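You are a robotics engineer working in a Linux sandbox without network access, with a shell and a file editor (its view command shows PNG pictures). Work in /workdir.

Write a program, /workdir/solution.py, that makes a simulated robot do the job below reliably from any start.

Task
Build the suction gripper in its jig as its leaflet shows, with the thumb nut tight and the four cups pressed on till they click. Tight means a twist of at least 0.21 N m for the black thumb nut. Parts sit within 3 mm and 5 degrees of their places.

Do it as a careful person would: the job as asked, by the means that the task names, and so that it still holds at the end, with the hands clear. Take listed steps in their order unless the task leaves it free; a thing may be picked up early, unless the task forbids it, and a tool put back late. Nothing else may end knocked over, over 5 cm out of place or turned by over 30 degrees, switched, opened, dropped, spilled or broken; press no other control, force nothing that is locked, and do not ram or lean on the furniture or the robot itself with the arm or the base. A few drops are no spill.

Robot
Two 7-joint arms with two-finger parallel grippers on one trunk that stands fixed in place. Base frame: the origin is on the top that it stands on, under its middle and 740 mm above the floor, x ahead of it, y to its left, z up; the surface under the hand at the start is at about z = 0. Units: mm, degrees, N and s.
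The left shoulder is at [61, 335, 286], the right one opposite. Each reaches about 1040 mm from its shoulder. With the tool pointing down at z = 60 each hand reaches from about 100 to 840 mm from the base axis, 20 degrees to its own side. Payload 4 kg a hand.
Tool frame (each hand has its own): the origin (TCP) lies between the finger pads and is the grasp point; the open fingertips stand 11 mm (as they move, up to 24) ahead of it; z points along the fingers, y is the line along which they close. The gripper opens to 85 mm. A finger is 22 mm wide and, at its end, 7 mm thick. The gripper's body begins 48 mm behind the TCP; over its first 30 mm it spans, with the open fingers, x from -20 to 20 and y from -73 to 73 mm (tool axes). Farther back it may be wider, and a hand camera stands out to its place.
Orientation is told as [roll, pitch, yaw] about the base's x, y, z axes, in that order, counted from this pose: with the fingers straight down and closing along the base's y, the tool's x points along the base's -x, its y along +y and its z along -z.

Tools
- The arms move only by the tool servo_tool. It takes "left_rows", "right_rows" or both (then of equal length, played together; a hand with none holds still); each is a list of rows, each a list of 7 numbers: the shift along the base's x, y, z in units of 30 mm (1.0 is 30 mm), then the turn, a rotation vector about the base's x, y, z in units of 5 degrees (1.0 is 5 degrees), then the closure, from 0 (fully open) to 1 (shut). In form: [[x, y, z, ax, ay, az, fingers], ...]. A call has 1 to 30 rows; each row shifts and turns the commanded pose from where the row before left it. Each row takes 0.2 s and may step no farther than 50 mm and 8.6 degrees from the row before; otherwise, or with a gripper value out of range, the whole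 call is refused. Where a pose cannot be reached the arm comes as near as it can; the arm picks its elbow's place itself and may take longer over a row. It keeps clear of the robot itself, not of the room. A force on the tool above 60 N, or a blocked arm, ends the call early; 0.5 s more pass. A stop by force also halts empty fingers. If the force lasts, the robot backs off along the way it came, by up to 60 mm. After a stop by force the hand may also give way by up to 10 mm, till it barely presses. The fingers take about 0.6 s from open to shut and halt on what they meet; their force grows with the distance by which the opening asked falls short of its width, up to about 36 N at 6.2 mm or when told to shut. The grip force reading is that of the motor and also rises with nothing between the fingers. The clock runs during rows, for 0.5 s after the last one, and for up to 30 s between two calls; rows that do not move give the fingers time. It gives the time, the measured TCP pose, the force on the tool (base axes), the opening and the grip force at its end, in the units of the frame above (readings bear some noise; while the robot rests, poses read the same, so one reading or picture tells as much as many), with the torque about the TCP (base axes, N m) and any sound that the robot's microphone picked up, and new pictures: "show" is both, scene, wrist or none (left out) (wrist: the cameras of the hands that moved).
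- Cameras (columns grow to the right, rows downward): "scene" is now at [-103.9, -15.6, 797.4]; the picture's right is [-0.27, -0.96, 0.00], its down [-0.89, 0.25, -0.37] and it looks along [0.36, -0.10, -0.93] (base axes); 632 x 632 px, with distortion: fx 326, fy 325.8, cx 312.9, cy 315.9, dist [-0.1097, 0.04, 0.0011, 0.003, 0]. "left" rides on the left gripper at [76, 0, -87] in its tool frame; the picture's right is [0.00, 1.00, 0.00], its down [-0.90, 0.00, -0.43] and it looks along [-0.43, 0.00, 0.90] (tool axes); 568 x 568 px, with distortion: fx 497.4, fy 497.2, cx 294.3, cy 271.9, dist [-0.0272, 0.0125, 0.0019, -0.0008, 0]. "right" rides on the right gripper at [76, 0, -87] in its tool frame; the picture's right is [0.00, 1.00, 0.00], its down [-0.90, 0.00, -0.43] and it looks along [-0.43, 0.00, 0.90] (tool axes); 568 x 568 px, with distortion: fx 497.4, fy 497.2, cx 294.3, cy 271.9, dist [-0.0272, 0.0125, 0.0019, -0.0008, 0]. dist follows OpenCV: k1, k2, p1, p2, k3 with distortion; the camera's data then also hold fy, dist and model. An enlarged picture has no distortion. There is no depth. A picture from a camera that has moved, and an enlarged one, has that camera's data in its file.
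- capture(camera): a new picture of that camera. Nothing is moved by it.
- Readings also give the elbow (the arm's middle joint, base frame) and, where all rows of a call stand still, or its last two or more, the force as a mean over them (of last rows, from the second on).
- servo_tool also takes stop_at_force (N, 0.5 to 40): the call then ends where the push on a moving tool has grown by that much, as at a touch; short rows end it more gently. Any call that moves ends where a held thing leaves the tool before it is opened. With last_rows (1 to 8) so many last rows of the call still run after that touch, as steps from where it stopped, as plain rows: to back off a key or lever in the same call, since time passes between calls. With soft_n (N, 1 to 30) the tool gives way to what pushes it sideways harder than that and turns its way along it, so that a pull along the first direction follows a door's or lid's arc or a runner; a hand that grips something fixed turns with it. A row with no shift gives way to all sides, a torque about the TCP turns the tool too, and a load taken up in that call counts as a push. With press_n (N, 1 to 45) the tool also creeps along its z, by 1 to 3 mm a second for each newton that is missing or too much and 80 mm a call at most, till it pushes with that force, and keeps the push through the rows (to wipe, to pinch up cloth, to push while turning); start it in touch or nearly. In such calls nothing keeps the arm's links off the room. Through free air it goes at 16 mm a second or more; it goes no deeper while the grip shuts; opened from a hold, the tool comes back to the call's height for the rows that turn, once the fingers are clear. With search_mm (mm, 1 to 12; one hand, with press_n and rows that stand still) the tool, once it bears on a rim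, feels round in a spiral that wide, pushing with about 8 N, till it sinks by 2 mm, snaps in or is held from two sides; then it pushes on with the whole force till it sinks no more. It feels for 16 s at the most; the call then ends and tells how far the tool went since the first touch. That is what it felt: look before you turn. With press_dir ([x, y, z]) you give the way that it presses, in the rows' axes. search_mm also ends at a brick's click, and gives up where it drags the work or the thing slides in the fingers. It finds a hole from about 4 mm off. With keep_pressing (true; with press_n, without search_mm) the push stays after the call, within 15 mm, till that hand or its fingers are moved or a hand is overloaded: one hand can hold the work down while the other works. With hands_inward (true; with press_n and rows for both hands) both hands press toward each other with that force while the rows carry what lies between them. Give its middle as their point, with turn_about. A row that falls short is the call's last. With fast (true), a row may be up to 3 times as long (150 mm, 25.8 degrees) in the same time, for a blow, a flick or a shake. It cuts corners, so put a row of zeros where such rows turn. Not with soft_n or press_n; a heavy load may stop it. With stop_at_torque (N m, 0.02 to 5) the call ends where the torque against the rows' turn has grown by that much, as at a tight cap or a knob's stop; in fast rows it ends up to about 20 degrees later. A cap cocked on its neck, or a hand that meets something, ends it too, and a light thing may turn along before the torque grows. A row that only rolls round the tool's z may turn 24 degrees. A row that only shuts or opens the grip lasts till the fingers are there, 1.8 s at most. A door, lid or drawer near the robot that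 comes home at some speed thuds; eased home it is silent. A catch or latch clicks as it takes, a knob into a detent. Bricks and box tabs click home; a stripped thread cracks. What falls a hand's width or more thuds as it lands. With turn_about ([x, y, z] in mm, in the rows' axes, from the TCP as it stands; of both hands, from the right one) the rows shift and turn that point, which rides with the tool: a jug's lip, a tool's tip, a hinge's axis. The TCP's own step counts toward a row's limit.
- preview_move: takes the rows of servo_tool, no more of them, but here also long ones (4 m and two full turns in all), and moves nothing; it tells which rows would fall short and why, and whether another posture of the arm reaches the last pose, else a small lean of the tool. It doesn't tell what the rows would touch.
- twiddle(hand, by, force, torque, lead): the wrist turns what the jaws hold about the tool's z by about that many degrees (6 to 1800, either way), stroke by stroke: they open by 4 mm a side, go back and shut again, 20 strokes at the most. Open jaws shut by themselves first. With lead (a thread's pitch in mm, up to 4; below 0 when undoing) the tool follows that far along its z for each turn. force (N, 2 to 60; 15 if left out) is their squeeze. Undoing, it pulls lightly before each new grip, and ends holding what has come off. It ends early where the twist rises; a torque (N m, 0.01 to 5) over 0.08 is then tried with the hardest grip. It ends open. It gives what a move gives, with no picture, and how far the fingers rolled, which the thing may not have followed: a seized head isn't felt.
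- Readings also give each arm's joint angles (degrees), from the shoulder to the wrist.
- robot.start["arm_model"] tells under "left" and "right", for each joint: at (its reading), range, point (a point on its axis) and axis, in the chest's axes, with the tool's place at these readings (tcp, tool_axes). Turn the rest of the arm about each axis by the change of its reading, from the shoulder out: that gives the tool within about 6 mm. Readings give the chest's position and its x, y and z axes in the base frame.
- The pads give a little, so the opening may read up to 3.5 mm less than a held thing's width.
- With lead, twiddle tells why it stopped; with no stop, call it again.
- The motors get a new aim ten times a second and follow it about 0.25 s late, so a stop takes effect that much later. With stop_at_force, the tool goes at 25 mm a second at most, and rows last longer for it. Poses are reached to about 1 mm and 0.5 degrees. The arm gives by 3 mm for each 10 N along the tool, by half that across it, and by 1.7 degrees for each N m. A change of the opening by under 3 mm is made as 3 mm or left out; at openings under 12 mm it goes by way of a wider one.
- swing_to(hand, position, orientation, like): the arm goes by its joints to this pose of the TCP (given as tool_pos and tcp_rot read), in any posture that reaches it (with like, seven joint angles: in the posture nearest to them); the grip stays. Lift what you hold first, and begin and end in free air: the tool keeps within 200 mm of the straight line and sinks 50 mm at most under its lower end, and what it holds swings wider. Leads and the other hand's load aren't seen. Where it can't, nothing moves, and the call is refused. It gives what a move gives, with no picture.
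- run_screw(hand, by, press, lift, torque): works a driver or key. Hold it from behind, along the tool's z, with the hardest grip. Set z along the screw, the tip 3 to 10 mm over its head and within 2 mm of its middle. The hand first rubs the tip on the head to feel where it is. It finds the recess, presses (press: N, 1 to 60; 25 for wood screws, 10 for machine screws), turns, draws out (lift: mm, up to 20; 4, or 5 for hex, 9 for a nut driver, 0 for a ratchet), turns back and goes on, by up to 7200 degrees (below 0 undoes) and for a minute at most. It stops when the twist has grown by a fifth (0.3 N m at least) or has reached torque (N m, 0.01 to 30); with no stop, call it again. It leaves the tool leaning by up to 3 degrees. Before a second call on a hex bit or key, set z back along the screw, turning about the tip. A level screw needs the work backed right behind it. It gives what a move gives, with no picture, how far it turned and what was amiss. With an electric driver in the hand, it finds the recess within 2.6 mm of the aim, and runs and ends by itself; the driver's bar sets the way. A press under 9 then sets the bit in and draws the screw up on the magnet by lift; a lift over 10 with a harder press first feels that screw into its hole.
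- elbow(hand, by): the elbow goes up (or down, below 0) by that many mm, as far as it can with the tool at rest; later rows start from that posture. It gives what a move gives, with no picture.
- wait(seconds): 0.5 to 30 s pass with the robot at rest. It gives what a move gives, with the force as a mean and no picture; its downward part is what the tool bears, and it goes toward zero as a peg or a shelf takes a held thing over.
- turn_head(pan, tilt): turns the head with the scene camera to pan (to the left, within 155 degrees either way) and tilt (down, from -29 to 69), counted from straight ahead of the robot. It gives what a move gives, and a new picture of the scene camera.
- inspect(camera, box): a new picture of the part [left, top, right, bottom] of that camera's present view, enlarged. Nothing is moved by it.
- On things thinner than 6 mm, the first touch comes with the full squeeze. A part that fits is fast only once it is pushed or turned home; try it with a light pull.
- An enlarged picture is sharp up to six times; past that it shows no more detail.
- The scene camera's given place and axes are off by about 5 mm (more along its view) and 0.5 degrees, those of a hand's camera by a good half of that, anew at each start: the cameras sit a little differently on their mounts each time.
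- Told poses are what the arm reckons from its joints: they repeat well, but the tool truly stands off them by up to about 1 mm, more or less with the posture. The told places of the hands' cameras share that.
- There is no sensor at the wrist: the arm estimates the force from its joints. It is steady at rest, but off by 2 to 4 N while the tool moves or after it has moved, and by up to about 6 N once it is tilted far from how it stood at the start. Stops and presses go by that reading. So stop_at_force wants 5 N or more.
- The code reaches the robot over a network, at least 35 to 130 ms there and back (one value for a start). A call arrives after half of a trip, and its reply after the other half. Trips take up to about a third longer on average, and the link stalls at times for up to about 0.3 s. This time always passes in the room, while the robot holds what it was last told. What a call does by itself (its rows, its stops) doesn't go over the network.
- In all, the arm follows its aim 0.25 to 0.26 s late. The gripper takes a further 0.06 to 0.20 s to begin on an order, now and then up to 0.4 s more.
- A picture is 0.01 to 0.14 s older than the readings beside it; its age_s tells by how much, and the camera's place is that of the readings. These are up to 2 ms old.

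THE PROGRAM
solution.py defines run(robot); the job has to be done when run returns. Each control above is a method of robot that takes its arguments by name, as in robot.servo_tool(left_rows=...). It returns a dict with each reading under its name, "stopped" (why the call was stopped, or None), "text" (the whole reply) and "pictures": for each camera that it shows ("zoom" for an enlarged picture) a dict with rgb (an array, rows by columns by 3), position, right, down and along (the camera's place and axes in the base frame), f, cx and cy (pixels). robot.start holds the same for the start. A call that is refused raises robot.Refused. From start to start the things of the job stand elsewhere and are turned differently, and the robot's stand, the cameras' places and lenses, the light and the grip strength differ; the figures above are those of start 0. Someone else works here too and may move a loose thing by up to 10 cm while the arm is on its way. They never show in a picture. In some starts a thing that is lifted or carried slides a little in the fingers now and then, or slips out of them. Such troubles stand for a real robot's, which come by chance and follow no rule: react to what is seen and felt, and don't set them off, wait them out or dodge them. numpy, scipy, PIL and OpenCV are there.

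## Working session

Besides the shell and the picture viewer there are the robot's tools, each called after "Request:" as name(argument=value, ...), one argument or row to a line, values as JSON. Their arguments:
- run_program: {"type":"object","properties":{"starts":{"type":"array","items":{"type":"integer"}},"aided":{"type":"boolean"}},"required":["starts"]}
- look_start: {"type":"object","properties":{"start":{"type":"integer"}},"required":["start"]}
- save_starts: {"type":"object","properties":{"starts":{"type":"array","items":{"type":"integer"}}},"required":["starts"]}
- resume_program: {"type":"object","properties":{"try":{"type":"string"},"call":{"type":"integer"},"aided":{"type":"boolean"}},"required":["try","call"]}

Start 0 reads:
time_s: 0.0
left_tool_pos: [536.4, 85.4, 321.1]
left_tcp_rot: [0.0, 0.1, 0.0]
left_contact_force: [0.0, 0.0, 0.0]
left_torque: [0.0, 0.0, 0.0]
left_grip_width: 85.1
left_grip_force: 0.2
left_joint angles: [12.5, 34.8, -30.0, 59.7, 16.6, 89.3, 141.9]
left_elbow: [292.9, 285.0, 633.0]
right_tool_pos: [374.3, -267.7, 339.7]
right_tcp_rot: [0.0, -0.1, 0.0]
right_contact_force: [0.0, 0.0, 0.0]
right_torque: [0.0, 0.0, 0.0]
right_grip_width: 85.1
right_grip_force: 0.1
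right_joint angles: [119.7, -31.3, 73.1, 100.6, 29.8, 89.5, 130.5]
right_elbow: [174.0, -511.0, 648.9]
chest position: [0.0, -0.0, 285.8]
chest axes: [[1.0, 0.0, 0.0], [0.0, 1.0, 0.0], [0.0, 0.0, 1.0]]
head pan, tilt: [-15.6, 68.0]
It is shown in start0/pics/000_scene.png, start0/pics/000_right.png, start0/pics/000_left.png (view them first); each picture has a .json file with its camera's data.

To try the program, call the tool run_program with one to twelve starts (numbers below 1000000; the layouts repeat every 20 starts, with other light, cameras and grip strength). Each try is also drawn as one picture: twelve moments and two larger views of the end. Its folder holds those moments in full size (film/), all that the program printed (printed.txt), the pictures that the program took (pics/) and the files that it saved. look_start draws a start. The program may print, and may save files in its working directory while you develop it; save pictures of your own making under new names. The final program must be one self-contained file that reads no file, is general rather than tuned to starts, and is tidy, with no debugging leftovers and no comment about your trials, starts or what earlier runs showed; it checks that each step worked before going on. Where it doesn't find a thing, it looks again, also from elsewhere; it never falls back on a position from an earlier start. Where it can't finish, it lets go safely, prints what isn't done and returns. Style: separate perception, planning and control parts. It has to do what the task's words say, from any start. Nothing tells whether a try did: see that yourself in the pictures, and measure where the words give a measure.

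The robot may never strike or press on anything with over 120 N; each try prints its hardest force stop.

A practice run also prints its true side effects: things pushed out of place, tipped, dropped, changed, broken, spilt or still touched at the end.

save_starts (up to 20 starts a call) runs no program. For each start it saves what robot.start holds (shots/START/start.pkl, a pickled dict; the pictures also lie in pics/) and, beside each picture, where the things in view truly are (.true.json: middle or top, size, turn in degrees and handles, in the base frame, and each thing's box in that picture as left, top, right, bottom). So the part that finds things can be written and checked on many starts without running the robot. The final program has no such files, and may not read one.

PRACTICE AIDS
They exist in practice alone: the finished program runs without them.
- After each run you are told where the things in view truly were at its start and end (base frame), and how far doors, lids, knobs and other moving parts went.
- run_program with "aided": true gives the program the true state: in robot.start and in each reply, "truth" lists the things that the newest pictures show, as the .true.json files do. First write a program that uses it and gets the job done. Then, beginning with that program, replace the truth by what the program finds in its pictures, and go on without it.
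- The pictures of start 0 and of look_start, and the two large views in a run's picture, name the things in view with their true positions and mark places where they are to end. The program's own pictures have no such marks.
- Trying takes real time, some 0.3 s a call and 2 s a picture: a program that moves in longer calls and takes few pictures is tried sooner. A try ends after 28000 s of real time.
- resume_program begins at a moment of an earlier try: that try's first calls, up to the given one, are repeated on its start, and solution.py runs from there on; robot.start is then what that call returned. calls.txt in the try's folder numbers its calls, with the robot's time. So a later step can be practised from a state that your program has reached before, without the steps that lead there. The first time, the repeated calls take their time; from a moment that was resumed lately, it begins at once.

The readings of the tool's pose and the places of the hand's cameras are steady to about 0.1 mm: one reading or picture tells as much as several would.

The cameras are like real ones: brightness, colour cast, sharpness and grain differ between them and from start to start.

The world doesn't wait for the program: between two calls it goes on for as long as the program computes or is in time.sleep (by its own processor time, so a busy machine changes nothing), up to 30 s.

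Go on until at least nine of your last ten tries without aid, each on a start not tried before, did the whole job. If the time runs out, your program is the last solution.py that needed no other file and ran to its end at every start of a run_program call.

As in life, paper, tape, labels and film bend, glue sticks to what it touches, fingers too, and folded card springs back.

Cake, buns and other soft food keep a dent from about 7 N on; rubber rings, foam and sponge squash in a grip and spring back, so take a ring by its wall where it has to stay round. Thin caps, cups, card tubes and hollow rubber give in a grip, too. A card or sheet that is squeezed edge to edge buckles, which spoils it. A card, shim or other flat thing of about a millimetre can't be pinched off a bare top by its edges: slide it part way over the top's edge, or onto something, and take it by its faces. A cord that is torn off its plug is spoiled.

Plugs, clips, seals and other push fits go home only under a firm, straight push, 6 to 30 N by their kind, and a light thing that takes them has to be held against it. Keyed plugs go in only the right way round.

```bash
cd /workdir; ls -laR . | head -60; cat start0/pics/*.json; nproc; free -g; python3 -c "import cv2, numpy, scipy; print(cv2.__version__, numpy.__version__, scipy.__version__)"
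```

```text
.:
total 16
drwxr-xr-x  4 agent agent 4096 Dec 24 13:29 .
drwxr-xr-x 22 root  root  4096 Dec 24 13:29 ..
drwxr-xr-x  2 agent agent 4096 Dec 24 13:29 pics
drwxr-xr-x  3 agent agent 4096 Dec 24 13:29 start0

./pics:
total 8
drwxr-xr-x 2 agent agent 4096 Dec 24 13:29 .
drwxr-xr-x 4 agent agent 4096 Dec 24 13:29 ..

./start0:
total 12
drwxr-xr-x 3 agent agent 4096 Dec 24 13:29 .
drwxr-xr-x 4 agent agent 4096 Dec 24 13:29 ..
drwxr-xr-x 2 agent agent 4096 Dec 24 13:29 pics

./start0/pics:
total 1292
drwxr-xr-x 2 agent agent   4096 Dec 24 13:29 .
drwxr-xr-x 3 agent agent   4096 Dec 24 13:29 ..
-rw-r--r-- 1 agent agent    270 Jan  1  1970 000_left.json
-rw-r--r-- 1 agent agent 360503 Jan  1  1970 000_left.png
-rw-r--r-- 1 agent agent    272 Jan  1  1970 000_right.json
-rw-r--r-- 1 agent agent 427439 Jan  1  1970 000_right.png
-rw-r--r-- 1 agent agent    272 Jan  1  1970 000_scene.json
-rw-r--r-- 1 agent agent 505671 Jan  1  1970 000_scene.png
{"position": [460.8, 85.5, 406.9], "right": [-0.0006, 1.0, -0.0005], "down": [0.9038, 0.0008, 0.428], "along": [0.428, -0.0002, -0.9038], "f": 497.4, "cx": 294.3, "cy": 271.9, "fy": 497.2, "dist": [-0.0272, 0.0125, 0.0019, -0.0008, 0], "model": "radial", "age_s": 0.038}{"position": [298.4, -268.1, 427.6], "right": [-0.0003, 1.0, -0.0005], "down": [0.903, 0.0005, 0.4297], "along": [0.4297, -0.0004, -0.903], "f": 497.4, "cx": 294.3, "cy": 271.9, "fy": 497.2, "dist": [-0.0272, 0.0125, 0.0019, -0.0008, 0], "model": "radial", "age_s": 0.034}{"position": [-103.9, -15.6, 797.4], "right": [-0.2686, -0.9632, 0.0], "down": [-0.8931, 0.2491, -0.3746], "along": [0.3608, -0.1006, -0.9272], "f": 326.0, "cx": 312.9, "cy": 315.9, "fy": 325.8, "dist": [-0.1097, 0.04, 0.0011, 0.003, 0], "model": "radial", "age_s": 0.016}2
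               total        used        free      shared  buff/cache   available
Mem:               3           0           3           0           0           3
Swap:              0           0           0
4.12.0 2.3.5 1.16.1
```

View /workdir/start0/pics/000_scene.png

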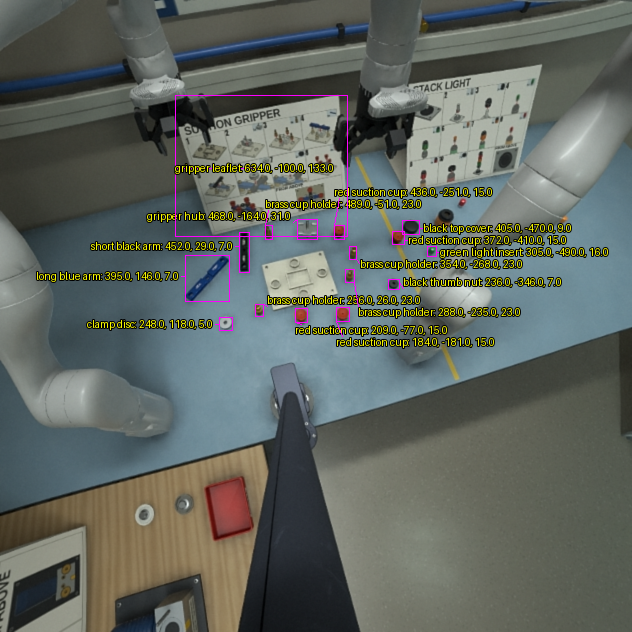

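View /workdir/start0/pics/000_left.png

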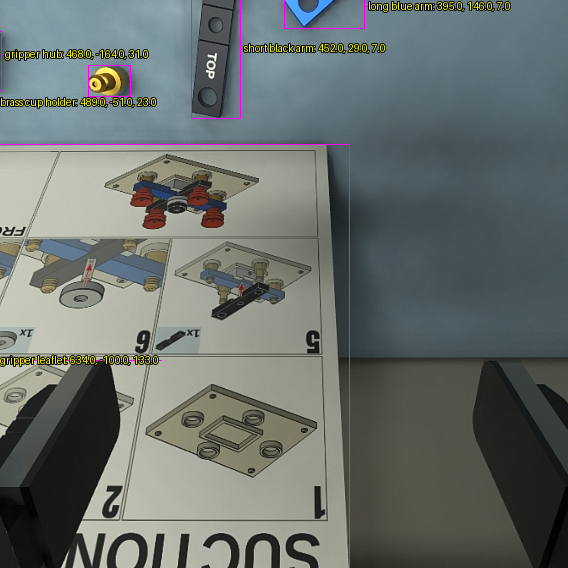

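View /workdir/start0/pics/000_right.png

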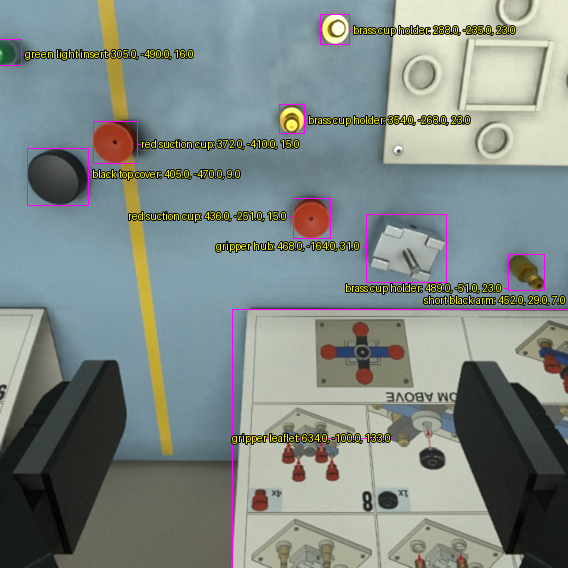

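Request:
save_starts(
  starts=[0,1,2,3,4,5,6,7,8,9,10,11,12,13,14,15,16,17,18,19],
)

```text
shots/0: start.pkl, pics/000_scene.true.json, pics/000_right.true.json, pics/000_left.true.json
shots/1: start.pkl, pics/000_scene.true.json, pics/000_right.true.json, pics/000_left.true.json
shots/2: start.pkl, pics/000_scene.true.json, pics/000_right.true.json, pics/000_left.true.json
shots/3: start.pkl, pics/000_scene.true.json, pics/000_right.true.json, pics/000_left.true.json
shots/4: start.pkl, pics/000_scene.true.json, pics/000_right.true.json, pics/000_left.true.json
shots/5: start.pkl, pics/000_scene.true.json, pics/000_right.true.json, pics/000_left.true.json
shots/6: start.pkl, pics/000_scene.true.json, pics/000_right.true.json, pics/000_left.true.json
shots/7: start.pkl, pics/000_scene.true.json, pics/000_right.true.json, pics/000_left.true.json
shots/8: start.pkl, pics/000_scene.true.json, pics/000_right.true.json, pics/000_left.true.json
shots/9: start.pkl, pics/000_scene.true.json, pics/000_right.true.json, pics/000_left.true.json
shots/10: start.pkl, pics/000_scene.true.json, pics/000_right.true.json, pics/000_left.true.json
shots/11: start.pkl, pics/000_scene.true.json, pics/000_right.true.json, pics/000_left.true.json
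shots/12: start.pkl, pics/000_scene.true.json, pics/000_right.true.json, pics/000_left.true.json
shots/13: start.pkl, pics/000_scene.true.json, pics/000_right.true.json, pics/000_left.true.json
shots/14: start.pkl, pics/000_scene.true.json, pics/000_right.true.json, pics/000_left.true.json
shots/15: start.pkl, pics/000_scene.true.json, pics/000_right.true.json, pics/000_left.true.json
shots/16: start.pkl, pics/000_scene.true.json, pics/000_right.true.json, pics/000_left.true.json
shots/17: start.pkl, pics/000_scene.true.json, pics/000_right.true.json, pics/000_left.true.json
shots/18: start.pkl, pics/000_scene.true.json, pics/000_right.true.json, pics/000_left.true.json
shots/19: start.pkl, pics/000_scene.true.json, pics/000_right.true.json, pics/000_left.true.json
```

```bash
cd /workdir; ls shots/0 shots/0/pics; cat shots/0/pics/000_scene.true.json; echo; python3 -c "
import pickle
s=pickle.load(open('shots/0/start.pkl','rb'))
for k,v in s.items():
    if k=='pictures':
        for c,p in v.items(): print(c,{a:(b.shape if hasattr(b,'shape') else b) for a,b in p.items()})
    else: print(k,repr(v))
"
```

```text
shots/0:
pics
start.pkl

shots/0/pics:
000_left.json
000_left.png
000_left.true.json
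000_right.json
000_right.png
000_right.true.json
000_scene.json
000_scene.png
000_scene.true.json
{"time_s": 0.0, "things": [{"name": "gripper hub", "centre": [468.0, -164.0, 31.0], "size": [56.0, 42.0, 61.0], "yaw": -107.0, "tilt": 0, "foot_top_z": [0.0, 61.0], "box": [297, 219, 317, 239]}, {"name": "brass cup holder", "centre": [256.0, 26.0, 23.0], "size": [20.0, 20.0, 46.0], "yaw": -175.0, "tilt": 0, "foot_top_z": [0.0, 46.0], "box": [255, 304, 263, 316]}, {"name": "brass cup holder", "centre": [354.0, -268.0, 23.0], "size": [20.0, 20.0, 46.0], "yaw": -106.0, "tilt": 0, "foot_top_z": [0.0, 46.0], "box": [349, 246, 356, 259]}, {"name": "brass cup holder", "centre": [489.0, -51.0, 23.0], "size": [20.0, 20.0, 46.0], "yaw": -120.0, "tilt": 0, "foot_top_z": [0.0, 46.0], "box": [265, 225, 272, 239]}, {"name": "brass cup holder", "centre": [288.0, -235.0, 23.0], "size": [20.0, 20.0, 46.0], "yaw": 142.0, "tilt": 0, "foot_top_z": [0.0, 46.0], "box": [345, 269, 354, 282]}, {"name": "long blue arm", "centre": [395.0, 146.0, 7.0], "size": [158.0, 22.0, 14.0], "yaw": -51.0, "tilt": 0, "foot_top_z": [0.0, 14.0], "box": [185, 255, 229, 301]}, {"name": "short black arm", "centre": [452.0, 29.0, 7.0], "size": [126.0, 22.0, 14.0], "yaw": 169.0, "tilt": 0, "foot_top_z": [0.0, 14.0], "box": [239, 232, 249, 272]}, {"name": "clamp disc", "centre": [248.0, 118.0, 5.0], "size": [34.0, 34.0, 9.0], "yaw": -147.0, "tilt": 0, "foot_top_z": [0.0, 9.0], "box": [219, 317, 232, 330]}, {"name": "black thumb nut", "centre": [236.0, -346.0, 7.0], "size": [28.0, 28.0, 14.0], "yaw": 35.0, "tilt": 0, "foot_top_z": [0.0, 14.0], "box": [388, 279, 399, 289]}, {"name": "red suction cup", "centre": [209.0, -77.0, 15.0], "size": [32.0, 32.0, 30.0], "yaw": -112.0, "tilt": 0, "foot_top_z": [0.0, 30.0], "box": [295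, 308, 307, 322]}, {"name": "red suction cup", "centre": [436.0, -251.0, 15.0], "size": [32.0, 32.0, 30.0], "yaw": 61.0, "tilt": 0, "foot_top_z": [0.0, 30.0], "box": [334, 225, 344, 239]}, {"name": "red suction cup", "centre": [372.0, -410.0, 15.0], "size": [32.0, 32.0, 30.0], "yaw": 11.0, "tilt": 0, "foot_top_z": [0.0, 30.0], "box": [392, 231, 404, 244]}, {"name": "red suction cup", "centre": [184.0, -181.0, 15.0], "size": [32.0, 32.0, 30.0], "yaw": 141.0, "tilt": 0, "foot_top_z": [0.0, 30.0], "box": [336, 307, 349, 321]}, {"name": "gripper leaflet", "centre": [634.0, -100.0, 133.0], "size": [420.0, 193.0, 265.0], "yaw": -90.0, "tilt": 0, "foot_top_z": [0.0, 265.0], "box": [175, 95, 347, 236]}, {"name": "black top cover", "centre": [405.0, -470.0, 9.0], "size": [46.0, 46.0, 17.0], "yaw": -180.0, "tilt": 0, "foot_top_z": [0.0, 17.0], "box": [402, 220, 419, 234]}, {"name": "green light insert", "centre": [305.0, -490.0, 16.0], "size": [18.0, 18.0, 32.0], "yaw": -180.0, "tilt": 0, "foot_top_z": [0.0, 32.0], "box": [427, 246, 436, 256]}]}
stopped None
text 'time_s: 0.0\nleft_tool_pos: [536.4, 85.4, 321.1]\nleft_tcp_rot: [0.0, 0.1, 0.0]\nleft_contact_force: [0.0, 0.0, 0.0]\nleft_torque: [0.0, 0.0, 0.0]\nleft_grip_width: 85.1\nleft_grip_force: 0.2\nleft_joint angles: [12.5, 34.8, -30.0, 59.7, 16.6, 89.3, 141.9]\nleft_elbow: [292.9, 285.0, 633.0]\nright_tool_pos: [374.3, -267.7, 339.7]\nright_tcp_rot: [0.0, -0.1, 0.0]\nright_contact_force: [0.0, 0.0, 0.0]\nright_torque: [0.0, 0.0, 0.0]\nright_grip_width: 85.1\nright_grip_force: 0.1\nright_joint angles: [119.7, -31.3, 73.1, 100.6, 29.8, 89.5, 130.5]\nright_elbow: [174.0, -511.0, 648.9]\nchest position: [0.0, -0.0, 285.8]\nchest axes: [[1.0, 0.0, 0.0], [0.0, 1.0, 0.0], [0.0, 0.0, 1.0]]\nhead pan, tilt: [-15.6, 68.0]'
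time_s 0.0
left_tool_pos [536.4, 85.4, 321.1]
left_tcp_rot [0.0, 0.1, 0.0]
left_contact_force [0.0, 0.0, 0.0]
left_torque [0.0, 0.0, 0.0]
left_grip_width 85.1
left_grip_force 0.2
left_joint angles [12.5, 34.8, -30.0, 59.7, 16.6, 89.3, 141.9]
left_elbow [292.9, 285.0, 633.0]
right_tool_pos [374.3, -267.7, 339.7]
right_tcp_rot [0.0, -0.1, 0.0]
right_contact_force [0.0, 0.0, 0.0]
right_torque [0.0, 0.0, 0.0]
right_grip_width 85.1
right_grip_force 0.1
right_joint angles [119.7, -31.3, 73.1, 100.6, 29.8, 89.5, 130.5]
right_elbow [174.0, -511.0, 648.9]
chest position [0.0, -0.0, 285.8]
chest axes [[1.0, 0.0, 0.0], [0.0, 1.0, 0.0], [0.0, 0.0, 1.0]]
head pan, tilt [-15.6, 68.0]
scene {'position': (3,), 'right': (3,), 'down': (3,), 'along': (3,), 'f': 326.0, 'cx': 312.9, 'cy': 315.9, 'fy': 325.8, 'dist': (5,), 'model': 'radial', 'age_s': 0.016, 'rgb': (632, 632, 3)}
right {'position': (3,), 'right': (3,), 'down': (3,), 'along': (3,), 'f': 497.4, 'cx': 294.3, 'cy': 271.9, 'fy': 497.2, 'dist': (5,), 'model': 'radial', 'age_s': 0.034, 'rgb': (568, 568, 3)}
left {'position': (3,), 'right': (3,), 'down': (3,), 'along': (3,), 'f': 497.4, 'cx': 294.3, 'cy': 271.9, 'fy': 497.2, 'dist': (5,), 'model': 'radial', 'age_s': 0.038, 'rgb': (568, 568, 3)}
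arm_model {'left': {'at': [12.52, 34.84, -30.02, 59.74, 16.59, 89.28, 141.88], 'range': [[-175.0, 175.0], [-126.0, 126.0], [-175.0, 175.0], [2.0, 145.0], [-175.0, 175.0], [-117.0, 117.0], [-175.0, 175.0]], 'point': [[60.0, 330.0, -128.3], [61.2, 335.2, 0.0], [179.9, 315.4, 172.7], [293.4, 284.6, 347.2], [453.6, 151.1, 346.2], [536.9, 85.6, 344.8], [536.6, 85.5, 177.3]], 'axis': [[0.0, 0.0, -1.0], [0.2168, 0.9762, 0.0], [0.5577, -0.1238, 0.8208], [0.5885, 0.7563, -0.2857], [0.7866, -0.6173, -0.0136], [0.6173, 0.7867, -0.0003], [-0.001, 0.0003, -1.0]], 'slides': [False, False, False, False, False, False, False], 'tcp': [536.5, 85.5, 35.3], 'tool_axes': [[-1.0, 0.0, 0.001], [0.0, 1.0, 0.0003], [-0.001, 0.0003, -1.0]]}, 'right': {'at': [119.65, -31.3, 73.12, 100.57, 29.84, 89.46, 130.5], 'range': [[-175.0, 175.0], [-126.0, 126.0], [-175.0, 175.0], [2.0, 145.0], [-175.0, 175.0], [-117.0, 117.0], [-175.0, 175.0]], 'point': [[60.0, -330.0, -128.3], [64.7, -327.3, 0.0], [124.3, -419.2, 179.8], [174.2, -510.5, 362.7], [305.4, -348.4, 364.1], [374.0, -267.8, 363.3], [374.1, -267.6, 195.8]], 'axis': [[0.0, 0.0, 1.0], [-0.869, -0.4948, 0.0], [-0.257, 0.4514, -0.8545], [-0.657, 0.5668, 0.4971], [-0.6496, -0.7602, 0.0084], [-0.7603, 0.6496, -0.0006], [-0.0011, -0.0004, 1.0]], 'slides': [False, False, False, False, False, False, False], 'tcp': [374.3, -267.6, 53.8], 'tool_axes': [[-1.0, 0.0003, -0.0011], [0.0003, 1.0, 0.0004], [0.0011, 0.0004, -1.0]]}}
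```

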